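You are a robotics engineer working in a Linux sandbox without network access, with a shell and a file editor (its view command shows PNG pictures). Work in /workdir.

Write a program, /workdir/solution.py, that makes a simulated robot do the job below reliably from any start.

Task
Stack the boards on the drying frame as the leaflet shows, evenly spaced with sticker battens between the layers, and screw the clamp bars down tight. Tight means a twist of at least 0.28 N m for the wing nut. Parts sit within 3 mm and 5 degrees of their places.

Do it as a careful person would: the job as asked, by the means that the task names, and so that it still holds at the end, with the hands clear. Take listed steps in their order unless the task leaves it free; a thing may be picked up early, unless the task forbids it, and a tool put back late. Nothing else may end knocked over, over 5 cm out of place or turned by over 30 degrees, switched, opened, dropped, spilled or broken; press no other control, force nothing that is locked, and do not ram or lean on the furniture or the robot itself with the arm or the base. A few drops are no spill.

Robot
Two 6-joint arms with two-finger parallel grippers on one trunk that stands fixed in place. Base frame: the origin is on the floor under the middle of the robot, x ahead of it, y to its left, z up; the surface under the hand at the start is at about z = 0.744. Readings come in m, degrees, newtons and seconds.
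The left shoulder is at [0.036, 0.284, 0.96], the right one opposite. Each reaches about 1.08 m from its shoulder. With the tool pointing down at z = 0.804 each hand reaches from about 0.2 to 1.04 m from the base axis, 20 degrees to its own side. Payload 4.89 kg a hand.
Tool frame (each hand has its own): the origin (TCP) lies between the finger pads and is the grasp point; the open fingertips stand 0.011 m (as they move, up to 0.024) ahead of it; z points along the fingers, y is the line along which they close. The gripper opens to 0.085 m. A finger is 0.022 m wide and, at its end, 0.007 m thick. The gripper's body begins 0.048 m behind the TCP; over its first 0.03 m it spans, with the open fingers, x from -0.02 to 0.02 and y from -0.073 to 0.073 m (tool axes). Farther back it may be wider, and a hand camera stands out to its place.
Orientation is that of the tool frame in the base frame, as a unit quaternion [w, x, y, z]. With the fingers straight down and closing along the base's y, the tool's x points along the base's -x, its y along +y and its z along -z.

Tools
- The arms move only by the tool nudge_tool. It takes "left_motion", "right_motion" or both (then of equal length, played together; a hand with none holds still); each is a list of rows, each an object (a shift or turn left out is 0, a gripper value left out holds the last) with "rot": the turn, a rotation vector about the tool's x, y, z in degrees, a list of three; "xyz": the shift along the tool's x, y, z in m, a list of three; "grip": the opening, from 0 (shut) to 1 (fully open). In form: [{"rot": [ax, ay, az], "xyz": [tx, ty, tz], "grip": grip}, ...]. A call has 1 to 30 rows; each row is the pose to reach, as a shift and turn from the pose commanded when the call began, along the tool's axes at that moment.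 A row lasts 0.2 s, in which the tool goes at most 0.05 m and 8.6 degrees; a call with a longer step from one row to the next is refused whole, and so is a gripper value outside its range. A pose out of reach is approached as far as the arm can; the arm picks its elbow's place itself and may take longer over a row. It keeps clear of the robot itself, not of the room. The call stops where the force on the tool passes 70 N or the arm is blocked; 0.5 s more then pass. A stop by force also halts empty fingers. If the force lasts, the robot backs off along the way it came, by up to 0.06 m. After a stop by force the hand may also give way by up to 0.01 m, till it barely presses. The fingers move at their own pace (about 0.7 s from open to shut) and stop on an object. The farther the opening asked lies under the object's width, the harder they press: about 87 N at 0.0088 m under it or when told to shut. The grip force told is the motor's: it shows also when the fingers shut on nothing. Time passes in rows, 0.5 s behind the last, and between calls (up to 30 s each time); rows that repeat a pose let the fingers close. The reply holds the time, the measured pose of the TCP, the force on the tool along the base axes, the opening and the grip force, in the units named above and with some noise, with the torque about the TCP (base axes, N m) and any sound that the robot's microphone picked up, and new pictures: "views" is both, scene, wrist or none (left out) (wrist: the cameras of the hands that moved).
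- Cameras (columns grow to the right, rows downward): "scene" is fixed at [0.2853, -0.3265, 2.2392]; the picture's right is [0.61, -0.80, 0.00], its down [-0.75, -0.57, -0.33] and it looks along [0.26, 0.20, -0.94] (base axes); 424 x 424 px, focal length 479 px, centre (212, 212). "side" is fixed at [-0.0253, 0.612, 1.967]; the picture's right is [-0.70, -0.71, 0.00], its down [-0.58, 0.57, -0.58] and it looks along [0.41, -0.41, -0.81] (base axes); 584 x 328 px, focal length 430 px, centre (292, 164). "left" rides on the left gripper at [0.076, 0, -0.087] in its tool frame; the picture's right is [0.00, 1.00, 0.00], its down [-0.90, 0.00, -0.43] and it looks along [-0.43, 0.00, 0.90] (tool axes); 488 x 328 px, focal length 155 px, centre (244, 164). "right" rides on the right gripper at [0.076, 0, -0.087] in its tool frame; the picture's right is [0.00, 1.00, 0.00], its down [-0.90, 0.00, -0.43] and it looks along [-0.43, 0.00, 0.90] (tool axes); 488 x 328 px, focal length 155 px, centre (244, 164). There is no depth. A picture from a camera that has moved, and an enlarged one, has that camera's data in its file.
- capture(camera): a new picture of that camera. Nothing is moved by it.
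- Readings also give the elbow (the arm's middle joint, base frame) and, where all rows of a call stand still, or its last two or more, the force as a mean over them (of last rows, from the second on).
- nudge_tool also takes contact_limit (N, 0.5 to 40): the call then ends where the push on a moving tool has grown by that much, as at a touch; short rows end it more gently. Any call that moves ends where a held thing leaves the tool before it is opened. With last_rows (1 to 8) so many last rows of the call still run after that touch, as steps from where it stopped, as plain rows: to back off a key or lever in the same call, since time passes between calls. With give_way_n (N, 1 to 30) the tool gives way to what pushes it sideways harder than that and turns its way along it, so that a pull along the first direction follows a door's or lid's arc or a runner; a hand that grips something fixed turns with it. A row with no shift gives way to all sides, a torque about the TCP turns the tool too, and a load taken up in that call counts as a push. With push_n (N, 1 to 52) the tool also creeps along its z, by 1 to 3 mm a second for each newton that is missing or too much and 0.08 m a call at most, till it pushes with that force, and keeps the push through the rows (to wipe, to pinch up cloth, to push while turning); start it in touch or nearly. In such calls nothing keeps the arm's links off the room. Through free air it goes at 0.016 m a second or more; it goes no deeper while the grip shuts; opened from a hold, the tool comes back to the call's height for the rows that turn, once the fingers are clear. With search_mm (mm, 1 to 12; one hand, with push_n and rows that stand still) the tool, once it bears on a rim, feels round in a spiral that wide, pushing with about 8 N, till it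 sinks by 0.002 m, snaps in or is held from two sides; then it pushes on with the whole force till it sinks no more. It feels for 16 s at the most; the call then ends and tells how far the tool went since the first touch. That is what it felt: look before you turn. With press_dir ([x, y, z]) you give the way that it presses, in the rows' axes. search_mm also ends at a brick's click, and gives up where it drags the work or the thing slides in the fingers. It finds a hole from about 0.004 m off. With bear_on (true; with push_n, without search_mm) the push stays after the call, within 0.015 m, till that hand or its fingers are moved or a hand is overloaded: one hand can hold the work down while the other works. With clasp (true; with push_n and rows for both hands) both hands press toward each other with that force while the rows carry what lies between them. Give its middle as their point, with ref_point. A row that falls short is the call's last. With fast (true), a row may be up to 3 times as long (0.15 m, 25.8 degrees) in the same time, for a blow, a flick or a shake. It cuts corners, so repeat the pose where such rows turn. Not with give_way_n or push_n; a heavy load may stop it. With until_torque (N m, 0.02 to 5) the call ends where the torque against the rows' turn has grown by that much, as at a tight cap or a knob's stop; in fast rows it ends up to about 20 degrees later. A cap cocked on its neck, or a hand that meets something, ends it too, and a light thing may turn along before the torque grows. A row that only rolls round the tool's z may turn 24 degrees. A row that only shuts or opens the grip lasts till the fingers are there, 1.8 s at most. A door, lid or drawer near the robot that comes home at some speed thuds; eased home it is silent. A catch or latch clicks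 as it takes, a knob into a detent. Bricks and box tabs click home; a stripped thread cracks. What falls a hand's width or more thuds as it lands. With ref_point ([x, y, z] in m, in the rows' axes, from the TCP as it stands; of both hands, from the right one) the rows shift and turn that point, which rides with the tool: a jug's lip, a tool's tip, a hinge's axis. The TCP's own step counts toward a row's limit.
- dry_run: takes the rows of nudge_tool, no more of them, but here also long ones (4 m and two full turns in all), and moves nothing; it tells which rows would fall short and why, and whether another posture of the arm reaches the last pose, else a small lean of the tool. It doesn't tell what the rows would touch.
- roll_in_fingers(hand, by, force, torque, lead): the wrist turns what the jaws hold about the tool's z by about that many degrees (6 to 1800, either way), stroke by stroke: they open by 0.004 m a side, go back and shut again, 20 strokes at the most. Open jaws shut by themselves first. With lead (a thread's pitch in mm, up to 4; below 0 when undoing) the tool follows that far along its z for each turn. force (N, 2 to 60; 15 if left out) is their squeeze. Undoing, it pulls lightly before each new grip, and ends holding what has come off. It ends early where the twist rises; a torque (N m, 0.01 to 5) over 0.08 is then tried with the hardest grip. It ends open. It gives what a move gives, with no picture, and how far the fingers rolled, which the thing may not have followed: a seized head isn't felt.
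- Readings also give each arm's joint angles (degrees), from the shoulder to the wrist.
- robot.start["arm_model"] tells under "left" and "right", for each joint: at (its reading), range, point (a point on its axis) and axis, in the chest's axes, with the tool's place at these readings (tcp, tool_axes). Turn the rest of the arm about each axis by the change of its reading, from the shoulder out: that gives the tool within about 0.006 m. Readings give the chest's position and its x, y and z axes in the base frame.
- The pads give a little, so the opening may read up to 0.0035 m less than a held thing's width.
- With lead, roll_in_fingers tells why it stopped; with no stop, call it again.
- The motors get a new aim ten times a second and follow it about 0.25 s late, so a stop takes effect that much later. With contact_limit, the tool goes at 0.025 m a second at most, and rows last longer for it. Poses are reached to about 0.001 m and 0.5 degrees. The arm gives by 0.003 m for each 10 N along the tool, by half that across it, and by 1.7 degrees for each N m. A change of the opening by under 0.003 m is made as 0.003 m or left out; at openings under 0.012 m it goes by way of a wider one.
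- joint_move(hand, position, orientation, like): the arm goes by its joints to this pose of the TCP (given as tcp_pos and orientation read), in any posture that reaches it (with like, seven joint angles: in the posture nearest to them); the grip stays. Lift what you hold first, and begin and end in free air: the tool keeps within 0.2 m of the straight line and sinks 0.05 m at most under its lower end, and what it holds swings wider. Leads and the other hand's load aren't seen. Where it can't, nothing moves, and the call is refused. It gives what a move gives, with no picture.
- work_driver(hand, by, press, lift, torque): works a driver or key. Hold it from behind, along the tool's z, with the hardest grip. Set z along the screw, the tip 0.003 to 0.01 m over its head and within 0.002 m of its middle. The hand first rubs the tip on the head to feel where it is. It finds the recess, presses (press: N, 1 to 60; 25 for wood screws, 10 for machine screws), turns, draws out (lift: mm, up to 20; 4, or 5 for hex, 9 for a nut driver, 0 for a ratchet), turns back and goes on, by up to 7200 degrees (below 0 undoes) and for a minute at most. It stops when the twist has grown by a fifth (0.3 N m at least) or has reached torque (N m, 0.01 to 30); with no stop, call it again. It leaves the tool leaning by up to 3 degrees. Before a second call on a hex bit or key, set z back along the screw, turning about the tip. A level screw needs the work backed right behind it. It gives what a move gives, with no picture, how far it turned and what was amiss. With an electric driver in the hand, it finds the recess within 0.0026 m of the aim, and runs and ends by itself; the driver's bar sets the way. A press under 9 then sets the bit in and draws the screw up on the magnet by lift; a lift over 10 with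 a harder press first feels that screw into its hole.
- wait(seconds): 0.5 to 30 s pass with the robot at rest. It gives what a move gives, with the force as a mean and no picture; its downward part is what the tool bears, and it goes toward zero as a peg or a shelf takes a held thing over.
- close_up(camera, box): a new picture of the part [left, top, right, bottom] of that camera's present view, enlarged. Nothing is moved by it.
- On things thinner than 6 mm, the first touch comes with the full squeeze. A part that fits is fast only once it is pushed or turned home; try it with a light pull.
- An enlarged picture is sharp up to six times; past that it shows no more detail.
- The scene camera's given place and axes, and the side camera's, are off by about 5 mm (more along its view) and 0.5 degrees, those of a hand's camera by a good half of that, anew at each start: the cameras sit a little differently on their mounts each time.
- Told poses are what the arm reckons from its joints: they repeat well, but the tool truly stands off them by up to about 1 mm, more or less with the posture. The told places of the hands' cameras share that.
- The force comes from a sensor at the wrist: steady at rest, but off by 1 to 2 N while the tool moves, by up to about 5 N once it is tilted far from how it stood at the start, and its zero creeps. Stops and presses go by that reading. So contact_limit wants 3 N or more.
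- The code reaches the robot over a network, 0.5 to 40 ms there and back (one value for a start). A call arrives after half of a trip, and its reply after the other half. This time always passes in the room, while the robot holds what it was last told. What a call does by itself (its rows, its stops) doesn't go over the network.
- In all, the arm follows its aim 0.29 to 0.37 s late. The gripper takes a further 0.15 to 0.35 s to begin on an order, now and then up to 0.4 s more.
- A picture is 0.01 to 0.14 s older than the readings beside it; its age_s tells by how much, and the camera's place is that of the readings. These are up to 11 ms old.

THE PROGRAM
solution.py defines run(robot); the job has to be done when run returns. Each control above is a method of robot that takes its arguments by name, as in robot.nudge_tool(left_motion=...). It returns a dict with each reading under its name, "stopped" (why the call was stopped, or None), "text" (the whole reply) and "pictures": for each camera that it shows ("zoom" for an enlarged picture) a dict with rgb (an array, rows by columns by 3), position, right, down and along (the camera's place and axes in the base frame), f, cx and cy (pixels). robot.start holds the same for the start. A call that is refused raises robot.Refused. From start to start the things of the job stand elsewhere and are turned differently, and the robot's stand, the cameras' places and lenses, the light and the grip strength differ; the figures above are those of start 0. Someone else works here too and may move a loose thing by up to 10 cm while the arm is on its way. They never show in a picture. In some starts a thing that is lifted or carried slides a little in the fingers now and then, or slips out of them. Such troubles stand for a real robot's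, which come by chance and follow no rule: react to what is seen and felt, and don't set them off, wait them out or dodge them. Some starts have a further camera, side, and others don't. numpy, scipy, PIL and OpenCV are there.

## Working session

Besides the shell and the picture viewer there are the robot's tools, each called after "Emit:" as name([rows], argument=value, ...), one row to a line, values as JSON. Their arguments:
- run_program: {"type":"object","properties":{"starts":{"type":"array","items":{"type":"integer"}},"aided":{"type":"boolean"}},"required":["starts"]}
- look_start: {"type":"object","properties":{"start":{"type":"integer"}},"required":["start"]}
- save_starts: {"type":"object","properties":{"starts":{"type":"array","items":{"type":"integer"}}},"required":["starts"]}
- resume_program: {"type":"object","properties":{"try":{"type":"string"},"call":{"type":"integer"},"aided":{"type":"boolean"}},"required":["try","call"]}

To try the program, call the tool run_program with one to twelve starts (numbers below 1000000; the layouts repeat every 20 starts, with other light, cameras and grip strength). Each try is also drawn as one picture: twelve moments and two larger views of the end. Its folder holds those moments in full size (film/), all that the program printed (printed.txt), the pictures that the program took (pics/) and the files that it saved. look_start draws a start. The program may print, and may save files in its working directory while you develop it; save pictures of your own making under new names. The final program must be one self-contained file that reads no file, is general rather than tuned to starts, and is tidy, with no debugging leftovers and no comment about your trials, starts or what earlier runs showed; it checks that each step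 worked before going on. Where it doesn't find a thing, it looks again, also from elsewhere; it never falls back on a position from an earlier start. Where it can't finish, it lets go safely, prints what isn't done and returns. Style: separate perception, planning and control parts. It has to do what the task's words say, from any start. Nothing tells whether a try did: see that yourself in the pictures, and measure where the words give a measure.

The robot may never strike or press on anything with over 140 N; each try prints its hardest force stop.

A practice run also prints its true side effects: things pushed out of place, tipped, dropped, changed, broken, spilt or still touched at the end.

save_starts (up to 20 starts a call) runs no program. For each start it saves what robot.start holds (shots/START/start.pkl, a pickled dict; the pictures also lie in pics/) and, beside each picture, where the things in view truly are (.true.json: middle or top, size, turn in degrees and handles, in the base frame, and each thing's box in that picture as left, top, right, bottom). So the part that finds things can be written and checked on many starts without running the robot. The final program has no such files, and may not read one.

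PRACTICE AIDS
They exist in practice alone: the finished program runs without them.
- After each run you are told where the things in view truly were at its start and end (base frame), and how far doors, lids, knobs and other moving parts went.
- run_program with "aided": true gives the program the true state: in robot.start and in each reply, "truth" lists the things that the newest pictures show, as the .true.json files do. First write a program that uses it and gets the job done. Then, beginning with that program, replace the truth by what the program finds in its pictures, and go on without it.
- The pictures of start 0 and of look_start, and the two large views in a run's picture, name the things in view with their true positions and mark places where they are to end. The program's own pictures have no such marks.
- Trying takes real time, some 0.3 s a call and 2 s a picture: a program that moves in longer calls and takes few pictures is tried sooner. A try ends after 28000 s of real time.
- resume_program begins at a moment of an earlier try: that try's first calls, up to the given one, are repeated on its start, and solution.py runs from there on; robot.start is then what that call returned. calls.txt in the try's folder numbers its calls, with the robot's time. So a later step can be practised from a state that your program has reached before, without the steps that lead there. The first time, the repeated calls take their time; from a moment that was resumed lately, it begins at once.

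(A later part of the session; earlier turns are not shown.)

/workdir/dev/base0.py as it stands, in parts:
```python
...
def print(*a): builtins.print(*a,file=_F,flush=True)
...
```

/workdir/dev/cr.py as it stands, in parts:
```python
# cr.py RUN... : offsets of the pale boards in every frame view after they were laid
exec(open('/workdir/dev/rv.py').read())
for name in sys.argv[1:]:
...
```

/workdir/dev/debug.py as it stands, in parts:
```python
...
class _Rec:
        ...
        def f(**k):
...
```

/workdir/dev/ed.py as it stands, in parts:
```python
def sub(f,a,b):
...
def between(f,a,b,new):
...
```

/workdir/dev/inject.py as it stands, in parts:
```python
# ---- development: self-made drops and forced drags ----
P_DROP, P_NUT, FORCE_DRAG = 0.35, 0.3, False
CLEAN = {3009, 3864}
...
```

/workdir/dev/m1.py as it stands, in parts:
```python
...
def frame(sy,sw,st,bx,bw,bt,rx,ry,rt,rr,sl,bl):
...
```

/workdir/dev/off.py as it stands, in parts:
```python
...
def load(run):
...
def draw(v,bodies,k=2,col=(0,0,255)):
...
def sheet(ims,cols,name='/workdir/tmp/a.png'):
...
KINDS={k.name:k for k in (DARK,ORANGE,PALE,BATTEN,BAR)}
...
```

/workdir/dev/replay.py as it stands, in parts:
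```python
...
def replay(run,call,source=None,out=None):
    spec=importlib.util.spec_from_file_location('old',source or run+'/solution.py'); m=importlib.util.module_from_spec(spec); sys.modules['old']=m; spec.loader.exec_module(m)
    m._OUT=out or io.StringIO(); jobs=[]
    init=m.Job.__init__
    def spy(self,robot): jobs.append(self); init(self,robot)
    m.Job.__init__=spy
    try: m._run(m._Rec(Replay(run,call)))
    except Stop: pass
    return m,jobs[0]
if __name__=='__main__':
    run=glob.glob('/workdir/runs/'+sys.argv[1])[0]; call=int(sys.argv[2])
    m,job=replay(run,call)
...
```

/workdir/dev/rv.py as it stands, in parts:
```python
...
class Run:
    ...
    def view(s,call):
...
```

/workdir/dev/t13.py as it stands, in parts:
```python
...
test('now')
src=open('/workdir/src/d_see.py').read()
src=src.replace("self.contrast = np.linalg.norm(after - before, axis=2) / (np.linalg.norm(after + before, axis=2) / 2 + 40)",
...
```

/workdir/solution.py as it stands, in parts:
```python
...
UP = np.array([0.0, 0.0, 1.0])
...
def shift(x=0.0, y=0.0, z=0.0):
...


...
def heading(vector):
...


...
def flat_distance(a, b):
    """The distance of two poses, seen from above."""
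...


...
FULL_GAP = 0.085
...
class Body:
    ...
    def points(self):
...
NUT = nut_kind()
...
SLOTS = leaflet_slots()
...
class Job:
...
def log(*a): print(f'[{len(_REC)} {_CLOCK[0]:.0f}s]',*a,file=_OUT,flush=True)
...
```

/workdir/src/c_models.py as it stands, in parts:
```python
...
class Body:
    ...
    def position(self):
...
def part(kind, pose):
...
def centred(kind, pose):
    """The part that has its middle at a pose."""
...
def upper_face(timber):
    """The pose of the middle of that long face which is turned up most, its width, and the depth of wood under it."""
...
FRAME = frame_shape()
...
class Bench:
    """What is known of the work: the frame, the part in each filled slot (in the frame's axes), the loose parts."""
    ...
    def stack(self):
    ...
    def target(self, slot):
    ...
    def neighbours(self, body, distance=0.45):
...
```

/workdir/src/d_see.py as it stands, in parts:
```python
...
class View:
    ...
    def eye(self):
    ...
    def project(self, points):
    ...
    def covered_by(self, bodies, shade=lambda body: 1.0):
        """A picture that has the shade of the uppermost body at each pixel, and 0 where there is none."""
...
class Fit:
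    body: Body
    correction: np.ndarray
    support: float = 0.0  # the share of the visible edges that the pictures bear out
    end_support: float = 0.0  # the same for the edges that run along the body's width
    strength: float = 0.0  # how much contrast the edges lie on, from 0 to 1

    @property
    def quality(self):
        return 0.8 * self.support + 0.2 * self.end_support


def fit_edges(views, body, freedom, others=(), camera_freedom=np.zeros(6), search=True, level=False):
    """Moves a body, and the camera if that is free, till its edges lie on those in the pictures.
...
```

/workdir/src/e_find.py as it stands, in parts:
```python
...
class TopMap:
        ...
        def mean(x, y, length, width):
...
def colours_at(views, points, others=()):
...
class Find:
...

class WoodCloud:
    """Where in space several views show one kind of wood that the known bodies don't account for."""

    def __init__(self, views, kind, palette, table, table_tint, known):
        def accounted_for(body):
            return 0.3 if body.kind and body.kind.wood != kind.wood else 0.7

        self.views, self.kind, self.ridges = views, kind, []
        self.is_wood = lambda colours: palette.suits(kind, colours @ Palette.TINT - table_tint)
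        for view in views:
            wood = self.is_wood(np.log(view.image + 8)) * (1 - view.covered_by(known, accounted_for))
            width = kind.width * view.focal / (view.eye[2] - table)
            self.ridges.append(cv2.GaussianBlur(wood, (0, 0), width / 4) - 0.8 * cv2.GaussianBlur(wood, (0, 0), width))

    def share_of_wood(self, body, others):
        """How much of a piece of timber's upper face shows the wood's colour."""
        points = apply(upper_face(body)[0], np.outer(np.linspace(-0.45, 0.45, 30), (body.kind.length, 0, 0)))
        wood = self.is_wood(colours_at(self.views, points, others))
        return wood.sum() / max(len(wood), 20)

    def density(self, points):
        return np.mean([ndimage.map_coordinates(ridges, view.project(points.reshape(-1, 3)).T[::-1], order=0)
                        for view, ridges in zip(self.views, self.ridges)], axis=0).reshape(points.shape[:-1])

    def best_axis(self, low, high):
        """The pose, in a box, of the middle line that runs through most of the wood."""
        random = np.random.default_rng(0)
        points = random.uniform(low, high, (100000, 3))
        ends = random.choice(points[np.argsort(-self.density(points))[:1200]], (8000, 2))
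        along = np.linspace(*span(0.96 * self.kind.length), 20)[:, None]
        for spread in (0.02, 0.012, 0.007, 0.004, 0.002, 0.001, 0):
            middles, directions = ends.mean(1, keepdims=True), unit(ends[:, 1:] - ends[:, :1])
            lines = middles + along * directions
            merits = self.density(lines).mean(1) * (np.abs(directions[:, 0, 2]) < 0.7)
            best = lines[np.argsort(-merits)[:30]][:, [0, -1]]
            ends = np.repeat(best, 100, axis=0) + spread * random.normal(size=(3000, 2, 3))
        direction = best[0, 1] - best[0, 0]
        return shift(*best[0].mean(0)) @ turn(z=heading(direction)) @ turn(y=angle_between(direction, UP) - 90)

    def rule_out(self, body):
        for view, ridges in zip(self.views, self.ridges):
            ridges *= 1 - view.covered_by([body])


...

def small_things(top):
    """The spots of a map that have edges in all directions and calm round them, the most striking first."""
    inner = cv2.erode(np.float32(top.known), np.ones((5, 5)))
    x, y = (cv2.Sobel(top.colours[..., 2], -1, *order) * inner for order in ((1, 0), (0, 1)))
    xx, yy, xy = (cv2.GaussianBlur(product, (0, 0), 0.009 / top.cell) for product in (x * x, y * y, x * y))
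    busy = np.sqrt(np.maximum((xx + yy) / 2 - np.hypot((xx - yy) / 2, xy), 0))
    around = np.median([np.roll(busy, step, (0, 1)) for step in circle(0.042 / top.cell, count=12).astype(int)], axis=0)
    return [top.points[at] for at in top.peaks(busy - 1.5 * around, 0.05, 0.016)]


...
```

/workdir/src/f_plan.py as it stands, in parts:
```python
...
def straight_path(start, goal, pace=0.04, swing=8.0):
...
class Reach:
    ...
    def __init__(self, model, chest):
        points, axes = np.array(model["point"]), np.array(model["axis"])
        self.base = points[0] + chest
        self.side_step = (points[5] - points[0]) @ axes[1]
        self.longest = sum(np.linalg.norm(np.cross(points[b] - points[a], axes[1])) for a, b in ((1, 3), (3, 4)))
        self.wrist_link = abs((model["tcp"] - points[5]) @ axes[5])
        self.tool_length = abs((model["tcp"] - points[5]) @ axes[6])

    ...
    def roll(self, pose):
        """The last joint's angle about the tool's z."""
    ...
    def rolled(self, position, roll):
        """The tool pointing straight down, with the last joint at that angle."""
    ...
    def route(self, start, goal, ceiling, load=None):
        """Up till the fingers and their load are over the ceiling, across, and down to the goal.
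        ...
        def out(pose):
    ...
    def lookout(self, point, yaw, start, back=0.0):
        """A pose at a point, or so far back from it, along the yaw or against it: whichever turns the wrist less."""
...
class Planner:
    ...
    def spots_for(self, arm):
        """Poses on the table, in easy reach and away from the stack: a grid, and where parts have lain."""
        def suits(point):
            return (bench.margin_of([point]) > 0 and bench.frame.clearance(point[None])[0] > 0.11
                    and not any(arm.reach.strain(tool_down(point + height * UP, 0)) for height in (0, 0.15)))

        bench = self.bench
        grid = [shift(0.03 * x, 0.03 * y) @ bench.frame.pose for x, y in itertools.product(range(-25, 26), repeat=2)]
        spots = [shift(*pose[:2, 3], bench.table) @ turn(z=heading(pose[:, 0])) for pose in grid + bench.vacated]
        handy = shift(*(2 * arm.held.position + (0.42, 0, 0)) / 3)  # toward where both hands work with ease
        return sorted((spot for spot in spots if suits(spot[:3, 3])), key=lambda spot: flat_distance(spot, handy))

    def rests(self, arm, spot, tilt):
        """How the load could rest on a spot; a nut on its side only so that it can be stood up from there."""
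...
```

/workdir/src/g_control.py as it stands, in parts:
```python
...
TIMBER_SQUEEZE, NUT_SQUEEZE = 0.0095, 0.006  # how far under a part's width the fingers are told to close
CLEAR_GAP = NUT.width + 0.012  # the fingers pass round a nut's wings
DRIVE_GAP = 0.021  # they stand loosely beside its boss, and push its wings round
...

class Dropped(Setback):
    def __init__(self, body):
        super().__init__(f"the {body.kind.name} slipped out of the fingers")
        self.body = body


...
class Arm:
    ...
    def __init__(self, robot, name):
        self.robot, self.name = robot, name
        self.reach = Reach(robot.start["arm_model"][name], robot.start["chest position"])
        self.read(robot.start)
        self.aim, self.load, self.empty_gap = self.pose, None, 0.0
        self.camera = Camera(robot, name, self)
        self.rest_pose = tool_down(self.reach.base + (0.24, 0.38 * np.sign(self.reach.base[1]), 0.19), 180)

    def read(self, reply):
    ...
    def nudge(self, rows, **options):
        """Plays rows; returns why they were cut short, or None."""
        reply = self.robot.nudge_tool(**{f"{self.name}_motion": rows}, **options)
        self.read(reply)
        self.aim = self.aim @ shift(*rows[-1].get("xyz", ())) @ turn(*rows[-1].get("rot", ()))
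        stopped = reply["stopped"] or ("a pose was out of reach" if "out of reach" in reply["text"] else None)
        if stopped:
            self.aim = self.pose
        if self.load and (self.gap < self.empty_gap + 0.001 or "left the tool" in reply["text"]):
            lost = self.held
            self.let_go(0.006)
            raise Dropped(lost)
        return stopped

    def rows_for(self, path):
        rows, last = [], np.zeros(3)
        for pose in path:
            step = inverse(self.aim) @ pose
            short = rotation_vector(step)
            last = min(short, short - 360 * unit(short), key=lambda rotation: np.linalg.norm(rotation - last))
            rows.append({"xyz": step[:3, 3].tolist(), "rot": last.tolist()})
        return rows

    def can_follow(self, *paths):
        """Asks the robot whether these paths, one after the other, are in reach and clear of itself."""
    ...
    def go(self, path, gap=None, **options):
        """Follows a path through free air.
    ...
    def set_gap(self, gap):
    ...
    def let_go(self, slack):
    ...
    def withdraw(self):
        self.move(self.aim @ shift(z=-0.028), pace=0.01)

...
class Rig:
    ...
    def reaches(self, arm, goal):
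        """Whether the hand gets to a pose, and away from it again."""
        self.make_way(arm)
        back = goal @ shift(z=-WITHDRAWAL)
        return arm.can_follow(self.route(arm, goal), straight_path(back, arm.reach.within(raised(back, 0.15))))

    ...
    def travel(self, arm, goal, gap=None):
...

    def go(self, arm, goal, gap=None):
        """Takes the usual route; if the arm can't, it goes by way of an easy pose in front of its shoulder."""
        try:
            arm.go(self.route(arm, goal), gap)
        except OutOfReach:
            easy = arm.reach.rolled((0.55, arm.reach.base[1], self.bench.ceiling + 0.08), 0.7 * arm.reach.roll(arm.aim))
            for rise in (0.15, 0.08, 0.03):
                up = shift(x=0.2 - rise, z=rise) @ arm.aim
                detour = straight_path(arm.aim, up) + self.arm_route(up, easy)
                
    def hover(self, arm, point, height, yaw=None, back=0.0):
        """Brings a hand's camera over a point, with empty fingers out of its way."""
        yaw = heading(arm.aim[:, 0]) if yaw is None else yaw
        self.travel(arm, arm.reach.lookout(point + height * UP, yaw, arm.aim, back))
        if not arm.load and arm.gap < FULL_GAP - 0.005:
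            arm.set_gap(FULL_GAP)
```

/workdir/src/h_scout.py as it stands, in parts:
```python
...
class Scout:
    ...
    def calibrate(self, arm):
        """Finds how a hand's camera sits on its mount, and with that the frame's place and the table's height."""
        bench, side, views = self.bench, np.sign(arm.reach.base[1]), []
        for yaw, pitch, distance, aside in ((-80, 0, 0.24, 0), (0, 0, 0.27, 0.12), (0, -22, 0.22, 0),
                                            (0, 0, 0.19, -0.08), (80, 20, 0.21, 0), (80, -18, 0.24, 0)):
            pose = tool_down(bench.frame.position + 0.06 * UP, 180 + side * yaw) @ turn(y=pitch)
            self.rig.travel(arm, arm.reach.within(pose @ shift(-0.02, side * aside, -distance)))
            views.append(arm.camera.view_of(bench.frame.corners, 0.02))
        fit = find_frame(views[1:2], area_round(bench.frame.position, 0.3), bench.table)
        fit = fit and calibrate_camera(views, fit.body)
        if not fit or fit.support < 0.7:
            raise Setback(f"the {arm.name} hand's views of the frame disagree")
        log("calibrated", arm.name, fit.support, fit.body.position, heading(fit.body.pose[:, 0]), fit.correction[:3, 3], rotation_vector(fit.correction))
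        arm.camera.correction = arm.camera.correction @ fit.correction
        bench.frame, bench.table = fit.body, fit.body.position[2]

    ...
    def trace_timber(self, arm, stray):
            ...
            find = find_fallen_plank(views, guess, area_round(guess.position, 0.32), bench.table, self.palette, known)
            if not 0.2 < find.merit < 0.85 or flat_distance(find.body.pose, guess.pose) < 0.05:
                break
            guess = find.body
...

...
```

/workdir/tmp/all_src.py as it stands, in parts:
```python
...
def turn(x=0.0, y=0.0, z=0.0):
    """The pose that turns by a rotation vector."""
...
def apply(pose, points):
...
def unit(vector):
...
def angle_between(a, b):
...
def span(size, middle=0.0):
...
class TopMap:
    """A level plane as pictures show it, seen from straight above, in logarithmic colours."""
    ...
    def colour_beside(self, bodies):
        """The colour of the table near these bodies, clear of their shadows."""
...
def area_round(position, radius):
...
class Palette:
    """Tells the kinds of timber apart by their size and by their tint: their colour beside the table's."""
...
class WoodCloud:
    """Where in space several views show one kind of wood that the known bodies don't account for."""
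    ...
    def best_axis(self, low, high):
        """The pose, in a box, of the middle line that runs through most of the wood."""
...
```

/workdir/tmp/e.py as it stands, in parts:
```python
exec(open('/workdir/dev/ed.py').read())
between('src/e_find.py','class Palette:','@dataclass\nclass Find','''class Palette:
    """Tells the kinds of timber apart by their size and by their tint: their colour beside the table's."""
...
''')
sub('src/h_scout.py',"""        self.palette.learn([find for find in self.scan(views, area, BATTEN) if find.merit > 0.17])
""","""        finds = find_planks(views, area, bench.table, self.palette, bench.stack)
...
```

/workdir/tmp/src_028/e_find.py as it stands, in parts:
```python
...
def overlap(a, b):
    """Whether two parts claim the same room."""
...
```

```bash
cd /workdir && python3 - <<'E'
import sys,re; sys.path.insert(0,'dev')
from ed import *
between('src/g_control.py','    def go(self, arm, goal',None,'''    def go(self, arm, goal, gap=None):
        """Takes the usual route; if the arm can't, it first stands the tool up, or swings it out, and tries again."""
        try:
            arm.go(self.route(arm, goal), gap)
        except OutOfReach:
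            aloft = arm.aim[2, 3] > self.bench.ceiling
            for way in [(0, 0, 0.03), (0, 0, 0.1)] + [(0.1, 0, 0.03), (0.2, 0, 0.03), (-0.1, 0, 0)] * int(aloft):
                via = arm.reach.rolled(arm.aim[:3, 3] + way, 0.9 * arm.reach.roll(arm.aim))
                paths = straight_path(arm.aim, via), arm.reach.route(via, goal, self.bench.ceiling, arm.load)
                if arm.can_follow(*paths):
                    log("DETOUR", way)
                    return arm.go(paths[0] + paths[1], gap)
            raise
        return None

    def hover(self, arm, point, height, yaw=None, back=0.0):
        """Brings a hand's camera over a point, or nearly, with empty fingers out of its way."""
        yaw = heading(arm.aim[:, 0]) if yaw is None else yaw
        goal = arm.reach.lookout(point + height * UP, yaw, arm.aim, back)
        try:
            self.travel(arm, goal)
        except OutOfReach:
            if np.linalg.norm(arm.pose[:3, 3] - goal[:3, 3]) > 0.1:
                raise
        if not arm.load and arm.gap < FULL_GAP - 0.005:
            arm.set_gap(FULL_GAP)
''')
sub('src/g_control.py','''class Dropped(Setback):''','''class OutOfReach(Setback):
    """The arm could not get to a pose."""


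class Dropped(Setback):''')
between('src/g_control.py','''        stopped = reply["stopped"] or''','''    def rows_for''','''        fell_short = "out of reach" in reply["text"]
        if reply["stopped"] or fell_short:
            self.aim = self.pose
        if self.load and (self.gap < self.empty_gap + 0.001 or "left the tool" in reply["text"]):
            lost = self.held
            self.let_go(0.006)
            raise Dropped(lost)
        if fell_short:
            raise OutOfReach(f"a pose was out of the {self.name} arm's reach")
        return reply["stopped"]

''')
sub('src/g_control.py','shift(z=-0.028)','shift(z=-WITHDRAWAL)')
sub('src/g_control.py','CLEAR_GAP = NUT','WITHDRAWAL = 0.028  # how far the tool backs off from a part that it has let go\nCLEAR_GAP = NUT')
sub('src/f_plan.py','''        return sorted((spot for spot in spots if suits(spot[:3, 3])), key=lambda spot: flat_distance(spot, handy))
''','''        return sorted((spot for spot in spots if suits(spot[:3, 3])),
                      key=lambda spot: flat_distance(spot, handy) + max(-spot[1, 3] * arm.reach.side, 0))
''')
sub('src/f_plan.py','''        self.base = points[0] + chest
''','''        self.base = points[0] + chest
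        self.side = np.sign(self.base[1])
''')
sub('src/g_control.py','np.sign(self.reach.base[1])','self.reach.side')
sub('src/h_scout.py','np.sign(arm.reach.base[1])','arm.reach.side')
E
grep -ah "out of reach" runs/02[3-9]*/out.txt | grep -av SETBACK | cut -d']' -f2 | cut -c1-150 | sort | uniq -c | head
cat > dev/mk_fallen.py <<'E'
# collects the arguments of every find_fallen_plank call of some runs
import sys,pickle,os,io,contextlib; sys.path.insert(0,'/workdir/dev')
import replay as RP, importlib.util
for name in sys.argv[1:]:
    run='/workdir/runs/'+name; cases=[]
    src=open(run+'/solution.py').read()+'''
_ffp=find_fallen_plank; CASES=[]; JOB=[]
def find_fallen_plank(views,last,area,table,palette,known):
    b=JOB[0].bench; r=_ffp(views,last,area,table,palette,known)
    CASES.append(dict(calls=[i+1 for i,x in enumerate(_REC) if x[0]=='close_up'][-3:],last=(last.kind.name,last.pose),frame=b.frame.pose,table=b.table,loose=[(x.kind.name,x.pose) for x in b.loose+b.strays],filled=[SLOTS.index(s) for s in b.filled],tints={k.name:v for k,v in palette.tints.items()}))
    return r
_ji=Job.__init__
def _ji2(s,r): JOB.append(s); _ji(s,r)
Job.__init__=_ji2
'''
    open('/workdir/tmp/hook.py','w').write(src)
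    with contextlib.redirect_stdout(io.StringIO()): m,job=RP.replay(run,int(os.environ.get('UPTO',10**6)),'/workdir/tmp/hook.py')
    pickle.dump(m.CASES,open(f'/workdir/tmp/fallen_{name}.pkl','wb')); print(name,[c['calls'][-1] for c in m.CASES])
E
(UPTO=240 python3 dev/mk_fallen.py 029_start110 025_start8; UPTO=580 python3 dev/mk_fallen.py 029_start111;  UPTO=260 python3 dev/mk_fallen.py 029_start105; UPTO=400 python3 dev/mk_fallen.py 028_start106; UPTO=320 python3 dev/mk_fallen.py 028_start103 ) 2>&1 | tail
```

```text
     15      ~ right hand out of reach, approached as far as the arm can: row 1 (row 1: the arm would meet the other arm; short by 0.034 m and 0.0 degrees)
      1      ~ right hand out of reach, approached as far as the arm can: row 2 (row 2: joint 3 at its end (1 is at the shoulder); short by 0.005 m and 0.0 de
      1  GIVEUP a pose was out of reach
  File "<frozen importlib._bootstrap_external>", line 1023, in exec_module
  File "<frozen importlib._bootstrap>", line 488, in _call_with_frames_removed
  File "/workdir/tmp/hook.py", line 1940, in <module>
    _ffp=find_fallen_plank; CASES=[]; JOB=[]
         ^^^^^^^^^^^^^^^^^
NameError: name 'find_fallen_plank' is not defined
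029_start111 [57, 74, 80, 163, 174, 182, 207, 215, 248, 299, 370, 378, 471, 492, 502, 510, 537, 549, 574]
029_start105 [88, 242]
028_start106 [80, 97, 167, 184, 201, 391]
028_start103 [79, 96, 165, 184, 287, 310]
```

```bash
cd /workdir && cat > dev/t19.py <<'E'
# fallen planks: the real cases, and each nearby known piece as if it had fallen
exec(open('/workdir/dev/rv.py').read())
def log(*a): LOG.append(a)
LOG=[]; KINDS['wing nut']=NUT
def one(f):
    name=f.split('fallen_')[1][:-4]; r=Run(name); out=[]
    for S in pickle.load(open(f,'rb')):
        b=Bench(); b.frame=Body(FRAME,S['frame']); b.table=S['table']; b.loose=[part(KINDS[n],p) for n,p in S['loose']]; b.filled={SLOTS[i]:SLOTS[i] for i in S['filled']}
        P=Palette(); P.tints={KINDS[n]:v for n,v in S['tints'].items()}; last=part(KINDS[S['last'][0]],S['last'][1]); vs=[r.view(k) for k in S['calls']]
        known=b.neighbours(last,0.8); area=area_round(last.position,0.32); LOG.clear()
        fit=find_fallen_plank(vs,last,area,b.table,P,known); s=f"{S['calls'][-1]}:{fit.merit:.2f}/{len(LOG)}"
        if fit.merit>0.68:
            known=known+[fit.body]; top=max([x.position[2] for x in b.filled],default=0)+b.table
            for x in known[1:-1]:
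                if x.kind is NUT or flat_distance(x.pose,last.pose)>0.17 or b.table+0.02<x.position[2]<top-0.001: continue
                LOG.clear(); g=find_fallen_plank(vs,part(x.kind,shift(*last.position[:2],b.table+0.2)),area,b.table,P,[k for k in known if k is not x])
                e=np.linalg.norm(g.body.middle-x.middle)*1e3
                s+=' .' if e<8 and g.merit>0.68 else f' [{x.kind.name[:3]} {g.merit:.2f} {e:.0f}mm]'
        out.append(s)
    return name+'  '+' | '.join(out)
if __name__=='__main__':
    import multiprocessing as mp
    with mp.get_context('fork').Pool(2) as Q:
        for l in Q.imap(one,sorted(glob.glob('/workdir/tmp/fallen_*.pkl'))): print(l)
E
time timeout 570 python3 dev/t19.py
```

```text
028_start103  79:1.00/1 . . . . | 96:0.99/2 . . . . | 165:1.00/1 . . . . | 184:0.97/2 . [sti 0.45 332mm] . . | 287:1.00/2 . | 310:0.97/2 .
028_start106  80:0.91/1 . . . . | 97:0.97/2 . . . . | 167:0.99/1 . . . . | 184:1.00/2 . . . . | 201:1.00/2 . . . . | 391:0.98/2
029_start105  88:0.99/2 . . . | 242:1.00/2 .
029_start110  170:1.00/2 | 195:0.96/1 | 220:0.99/1
029_start111  57:0.97/2 . . | 74:0.83/4 . . . | 80:0.77/4 . . . | 163:0.94/2 [dar 0.25 145mm] . | 174:0.99/1 . . | 182:0.94/1 . . | 207:0.99/1 . . | 215:0.93/1 . . | 248:0.92/1 . . | 299:0.73/4 [dar 0.31 109mm] [dar 0.33 125mm] [dar 0.37 73mm] | 370:0.95/1 [dar 0.29 43mm] [dar 0.28 19mm] [dar 0.35 75mm] | 378:0.97/1 . . . | 471:0.96/2 . | 492:0.61/4 | 502:0.99/1 [sti 0.26 357mm] [sti 0.33 76mm] | 510:0.05/4 | 537:0.99/1 [pal 0.55 1mm] | 549:1.00/1 | 574:1.00/1 . .
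real	2m34.653s
user	5m1.730s
sys	0m1.008s
```

```bash
cd /workdir && cat > tmp/x.py <<'E'
exec(open('/workdir/dev/rv.py').read())
KINDS['wing nut']=NUT
name='029_start111'; r=Run(name); ims=[]
for S in pickle.load(open(f'/workdir/tmp/fallen_{name}.pkl','rb')):
    if S['calls'][-1] not in (299,492): continue
    b=Bench(); b.frame=Body(FRAME,S['frame']); b.table=S['table']; b.loose=[part(KINDS[n],p) for n,p in S['loose']]; b.filled={SLOTS[i]:SLOTS[i] for i in S['filled']}
    P=Palette(); P.tints={KINDS[n]:v for n,v in S['tints'].items()}; last=part(KINDS[S['last'][0]],S['last'][1]); vs=[r.view(k) for k in S['calls']]
    known=b.neighbours(last,0.8); area=area_round(last.position,0.32)
    fit=find_fallen_plank(vs,last,area,b.table,P,known)
    tt=TopMap(vs,area,b.table,0.0025,known).colour_beside(known)@Palette.TINT; W=WoodCloud(vs,last.kind,P,b.table,tt,known)
    ax=shift(z=-0.008)@W.best_axis((*area[0],b.table),(*area[1],b.table+0.19)); print(ax[:3,3]-(0,0,b.table),ax[:3,0],tt,P.tints[last.kind])
    for v,R in zip(vs,W.ridges):
        u=copy.copy(v); u.image=np.dstack([R*300+60]*3); ims.append(cv2.resize(draw(u,[centred(last.kind,ax)],k=1),None,fx=.8,fy=.8,interpolation=cv2.INTER_AREA))
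sheet(ims,3)
E
python3 tmp/x.py
```

```text
  fallen sticker batten 0.39 0.48 0.29 [ 0.538 -0.133  0.175] [0.    0.003 1.   ]
  fallen sticker batten 0.79 0.5 1.0 [ 0.544 -0.136  0.07 ] [-0.018 -0.003  1.   ]
  fallen sticker batten 0.52 0.67 0.0 [0.804 0.01  0.049] [ 0.599 -0.167  0.783]
  fallen sticker batten 0.71 0.83 0.0 [ 0.582 -0.426  0.125] [0.593 0.539 0.598]
[ 0.551 -0.137  0.066] [ 0.986 -0.073 -0.15 ] [0.191 0.031 4.979] [ 0.141 -0.025  0.333]
  fallen orange board 0.46 0.24 0.16 [0.565 0.279 0.21 ] [-0.009  0.683  0.73 ]
  fallen orange board 0.6 0.69 1.0 [0.531 0.272 0.042] [ 0.082 -0.045  0.996]
  fallen orange board 0.98 1.0 1.0 [0.803 0.294 0.01 ] [-0.001 -0.01   1.   ]
  fallen orange board 0.52 0.24 0.95 [0.501 0.273 0.033] [-0.072 -0.72   0.69 ]
[0.534 0.274 0.028] [-0.065 -0.997  0.05 ] [0.197 0.027 4.953] [0.532 0.174 0.385]
```

View /workdir/tmp/a.png

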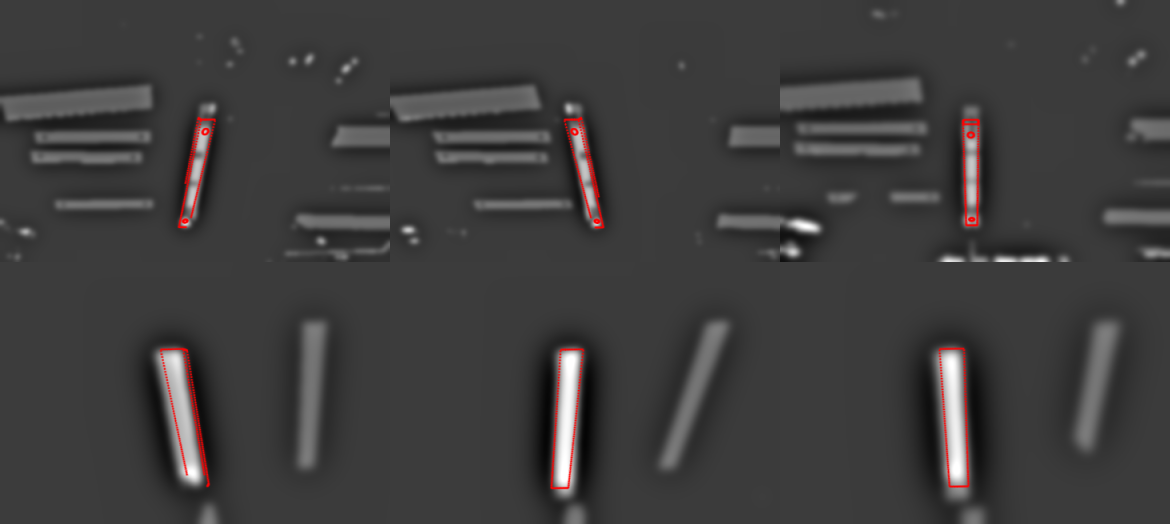

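```bash
cd /workdir && python3 - <<'E'
import sys,re; sys.path.insert(0,'dev')
from ed import *
between('src/e_find.py','class WoodCloud','def small_things','''class WoodCloud:
    """Where in space several pictures of how likely each pixel is to show a piece of timber agree on one."""

    def __init__(self, views, likelihoods, kind, table):
        self.views, self.kind, self.ridges = views, kind, []
        for view, wood in zip(views, likelihoods):
            width = kind.width * view.focal / (view.eye[2] - table)
            self.ridges.append(cv2.GaussianBlur(wood, (0, 0), width / 4) - 0.8 * cv2.GaussianBlur(wood, (0, 0), width))

    def density(self, points):
        return np.mean([ndimage.map_coordinates(ridges, view.project(points.reshape(-1, 3)).T[::-1], order=0)
                        for view, ridges in zip(self.views, self.ridges)], axis=0).reshape(points.shape[:-1])

    def best_line_in(self, low, high):
        random = np.random.default_rng(0)
        points = random.uniform(low, high, (100000, 3))
        return self.best_line_near(random.choice(points[np.argsort(-self.density(points))[:1200]], (8000, 2)), 0.02)

    def best_line_near(self, ends, spread):
        """The two ends of the line, as long as the piece, that runs through most of the wood."""
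        random, along = np.random.default_rng(0), np.linspace(*span(0.96 * self.kind.length), 20)[:, None]
        for share in (1, 0.6, 0.35, 0.2, 0.1, 0.05, 0):
            directions = unit(ends[:, 1] - ends[:, 0])
            lines = ends.mean(1, keepdims=True) + along * directions[:, None]
            merits = self.density(lines).mean(1) * (np.abs(directions[:, 2]) < 0.7)
            best = lines[np.argsort(-merits)[:30]][:, [0, -1]]
            ends = random.choice(best, 3000) + share * spread * random.normal(size=(3000, 2, 3))
        return best[0]


def plank_along(kind, ends, roll=0.0):
    """The piece of timber whose upper face has a line for its middle, rolled about its own length."""
    way = ends[1] - ends[0]
    return centred(kind, shift(*ends.mean(0) - 0.008 * UP) @ turn(z=heading(way))
                   @ turn(y=angle_between(way, UP) - 90) @ turn(x=roll))


def fit_fallen_plank(views, kind, lines, known):
    """Fits a piece of timber that lies along one of these lines, whichever way it has rolled."""
    freedom = np.array([0.008, 0.002, 0.004, 6, 1.5, 0.7])
    fits = [Fit(plank_along(kind, ends, roll)) for ends in lines for roll in np.arange(-3, 5) * 22.5]
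    for share, kept in ((1, 4), (1, 3), (0.5, 1)):
        fits = [fit_edges(views, fit.body, share * freedom, known) for fit in fits]
        fits = sorted(fits, key=lambda fit: -fit.strength * fit.quality)[:kept]
    return fits[0]


def find_fallen_plank(views, last, area, table, palette, known):
    """Finds a piece of timber in any attitude: as it was last seen, on its edge, across others or on the stack."""
    def is_wood(colours):
        return np.float32(palette.suits(kind, colours @ Palette.TINT - table_tint))

    def rated(fit):
        middle_line = np.outer(np.linspace(-0.45, 0.45, 30), (kind.length, 0, 0))
        wood = is_wood(colours_at(views, apply(upper_face(fit.body)[0], middle_line), known))
        merit = fit.quality * min(1.6 * wood.sum() / max(len(wood), 20), 1)
        log("  fallen", kind.name, round(fit.support, 2), round(fit.end_support, 2), round(merit, 2), fit.body.middle - (0, 0, table), fit.body.pose[2, :3])
        merit *= not any(overlap(fit.body, body) for body in alike)
        return Find(fit.body, merit if fit.body.bottom > table - 0.004 else 0.6 * merit)

    kind = last.kind
    alike = [body for body in known if body.kind and body.kind.wood == kind.wood]
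    table_tint = TopMap(views, area, table, 0.0025, known).colour_beside(known) @ Palette.TINT
    woods = [is_wood(np.log(view.image + 8)) for view in views]
    unexplained = [wood * (1 - view.covered_by(known, lambda body: 0.75 if body in alike else 0.15))
                   for view, wood in zip(views, woods)]
    finds = [rated(fit_edges(views, last, (0.004, 0.002, 0.001, 0.5, 0.5, 0.7), known))]
    while len(finds) < 4 and finds[-1].merit < 0.88:
        rough = WoodCloud(views, unexplained, kind, table).best_line_in((*area[0], table), (*area[1], table + 0.19))
        line = WoodCloud(views, woods, kind, table).best_line_near(rough[None], 0.008)
        finds.append(rated(fit_fallen_plank(views, kind, (rough, line), known)))
        for view, wood in zip(views, unexplained):
            wood *= 1 - view.covered_by([plank_along(kind, rough)])
    return max(finds, key=lambda find: find.merit)


''')
sub('src/d_see.py','''    correction: np.ndarray
''','''    correction: np.ndarray = None  # of the camera's pose
''')
E
time timeout 570 python3 dev/t19.py
```

```text
028_start103  79:1.00/1 . . . . | 96:0.99/2 . . . . | 165:1.00/1 . . . . | 184:0.97/2 . [sti 0.45 331mm] . . | 287:1.00/2 . | 310:0.97/2 .
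028_start106  80:0.91/1 . . . . | 97:0.96/2 . . . . | 167:0.99/1 . . . . | 184:1.00/2 . . . . | 201:0.94/2 . . . . | 391:0.98/2
029_start105  88:0.99/2 . . . | 242:1.00/2 .
029_start110  170:1.00/2 | 195:0.96/1 | 220:0.99/1
029_start111  57:0.98/2 . . | 74:0.79/4 . . . | 80:0.81/4 . . . | 163:0.94/2 . . | 174:0.99/1 . . | 182:0.94/1 . . | 207:0.99/1 . . | 215:0.93/1 . . | 248:0.92/1 . . | 299:0.96/2 [dar 0.43 172mm] [dar 0.42 52mm] [dar 0.40 50mm] | 370:0.95/1 [dar 0.43 175mm] [dar 0.40 52mm] [dar 0.38 50mm] | 378:0.97/1 . . . | 471:0.96/2 . | 492:0.99/2 . [pal 0.31 376mm] | 502:0.99/1 [sti 0.25 418mm] [sti 0.39 102mm] | 510:0.05/4 | 537:0.99/1 [pal 0.55 1mm] | 549:1.00/1 | 574:1.00/1 . .
real	4m27.138s
user	8m46.289s
sys	0m1.028s
```

```bash
cd /workdir && cat > tmp/x.py <<'E'
exec(open('/workdir/dev/rv.py').read())
KINDS['wing nut']=NUT
name='029_start111'; r=Run(name); ims=[]
for S in pickle.load(open(f'/workdir/tmp/fallen_{name}.pkl','rb')):
    if S['calls'][-1] not in (299,502): continue
    b=Bench(); b.frame=Body(FRAME,S['frame']); b.table=S['table']; b.loose=[part(KINDS[n],p) for n,p in S['loose']]; b.filled={SLOTS[i]:SLOTS[i] for i in S['filled']}
    P=Palette(); P.tints={KINDS[n]:v for n,v in S['tints'].items()}; last=part(KINDS[S['last'][0]],S['last'][1]); vs=[r.view(k) for k in S['calls']]
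    sl=SLOTS[0 if S['calls'][-1]==299 else 3]; del b.filled[sl]; print('true',b.target(sl).middle-(0,0,b.table)); last=part(sl.kind,last.pose)
    known=b.neighbours(last,0.8); area=area_round(last.position,0.32)
    ff=fit_fallen_plank; L=[]
    def fit_fallen_plank(v,k,lines,kn): L.append(lines); return ff(v,k,lines,kn)
    fit=find_fallen_plank(vs,last,area,b.table,P,known); fit_fallen_plank=ff
    tt=TopMap(vs,area,b.table,0.0025,known).colour_beside(known)@Palette.TINT; print(L[0],tt,P.tints[sl.kind])
    for v in vs:
        u=copy.copy(v); u.image=v.image*0.6+100*P.suits(sl.kind,np.log(v.image+8)@Palette.TINT-tt)[...,None]; ims.append(cv2.resize(draw(u,[plank_along(last.kind,L[0][0])],k=1),None,fx=.8,fy=.8,interpolation=cv2.INTER_AREA))
sheet(ims,3)
E
python3 tmp/x.py
```

```text
true [ 0.537 -0.025  0.055]
  fallen dark board 0.41 0.46 0.11 [ 0.523 -0.139  0.175] [-0.    -0.001  1.   ]
  fallen dark board 0.68 0.63 0.67 [0.552 0.018 0.031] [0.36  0.325 0.874]
  fallen dark board 0.58 0.64 0.26 [0.546 0.124 0.046] [-0.682  0.673  0.287]
  fallen dark board 0.76 0.82 0.77 [0.484 0.026 0.037] [-0.319 -0.13   0.939]
(array([[ 0.587,  0.156,  0.723],
       [ 0.519, -0.106,  0.823]]), array([[ 0.58 ,  0.161,  0.737],
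       [ 0.519, -0.107,  0.826]])) [0.189 0.03  4.986] [ 0.426  0.213 -0.134]
true [ 0.53  -0.134  0.071]
  fallen sticker batten 0.42 0.14 0.0 [ 0.529 -0.037  0.086] [-0.003  0.003  1.   ]
  fallen sticker batten 0.51 0.57 0.32 [ 0.887 -0.082 -0.015] [0.682 0.704 0.201]
  fallen sticker batten 0.49 0.41 0.47 [ 0.845 -0.007  0.092] [0.71  0.703 0.025]
  fallen sticker batten 0.88 0.97 0.9 [ 0.528 -0.134  0.071] [ 0.001 -0.02   1.   ]
(array([[ 0.965, -0.03 ,  0.646],
       [ 0.809, -0.1  ,  0.814]]), array([[ 0.972, -0.029,  0.636],
       [ 0.815, -0.097,  0.804]])) [0.192 0.032 4.993] [ 0.141 -0.025  0.333]
```

View /workdir/tmp/a.png

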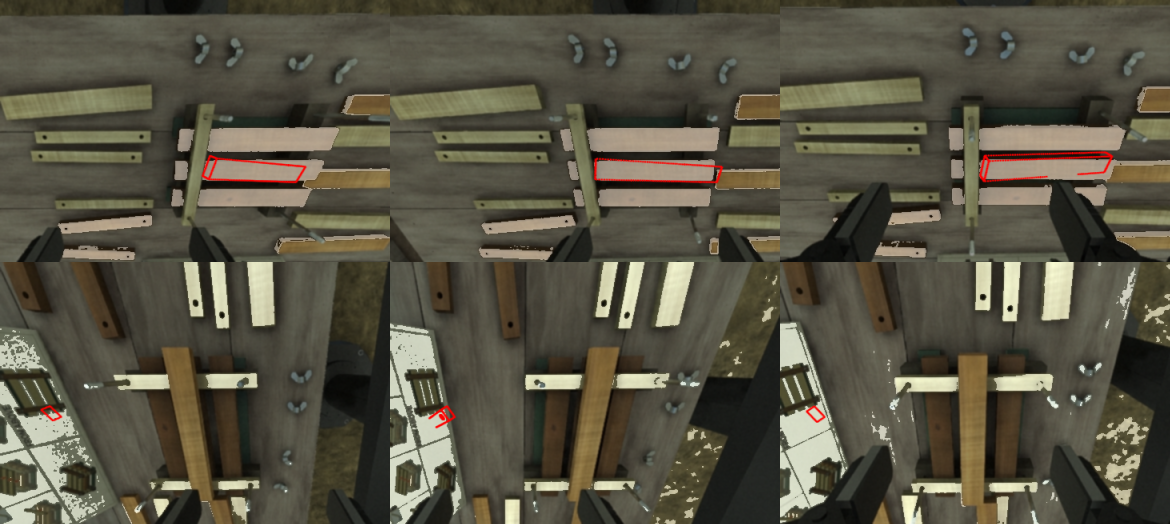

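```bash
cd /workdir && python3 - <<'E'
import sys,re; sys.path.insert(0,'dev')
from ed import *
sub('src/e_find.py','''            merits = self.density(lines).mean(1) * (np.abs(directions[:, 2]) < 0.7)
''','''            merits = self.density(lines).mean(1) * (1 - directions[:, 2] ** 2) * (lines[..., 2].min(1) > self.table)
''')
sub('src/e_find.py','self.views, self.kind, self.ridges = views, kind, []','self.views, self.kind, self.table, self.ridges = views, kind, table, []')
sub('src/h_scout.py','''            if not 0.2 < find.merit < 0.85 or flat_distance(find.body.pose, guess.pose) < 0.05:
''','''            if not 0.25 < find.merit < 0.85:
''')
sub('dev/inject.py','P_DROP, P_NUT, FORCE_DRAG = 0.35, 0.3, False','P_DROP, P_NUT, FORCE_DRAG = 0.25, 0.3, False')
E
time timeout 570 python3 dev/t19.py | cut -c1-600; dev/build.sh dev/inject.py
```

```text
028_start103  79:1.00/1 . . . . | 96:0.99/2 . . . . | 165:1.00/1 . . . . | 184:0.97/2 . . . . | 287:1.00/2 . | 310:0.97/2 .
028_start106  80:0.91/1 . . . . | 97:0.96/2 . . . . | 167:0.99/1 . . . . | 184:1.00/2 . . . . | 201:0.94/2 . . . . | 391:0.98/2
029_start105  88:0.99/2 . . . | 242:1.00/2 .
029_start110  170:1.00/2 | 195:0.96/1 | 220:0.99/1
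029_start111  57:0.98/2 . . | 74:0.74/4 . . . | 80:0.81/4 . . . | 163:0.93/2 . . | 174:0.99/1 . . | 182:0.94/1 . . | 207:0.99/1 . . | 215:0.93/1 . . | 248:0.92/1 . . | 299:0.96/2 [dar 0.68 50mm] [dar 0.73 49mm] [dar 0.66 49mm] | 370:0.95/1 [dar 0.68 50mm] [dar 0.75 49mm] [dar 0.70 49mm] | 378:0.97/1 . . . | 471:0.96/2 . | 492:0.99/2 . [pal 0.54 1mm] | 502:0.99/1 . . | 510:0.00/4 | 537:0.99/1 [pal 0.55 1mm] | 549:1.00/1 | 574:1.00/1 . .
real	4m28.267s
user	8m47.615s
sys	0m1.182s
```

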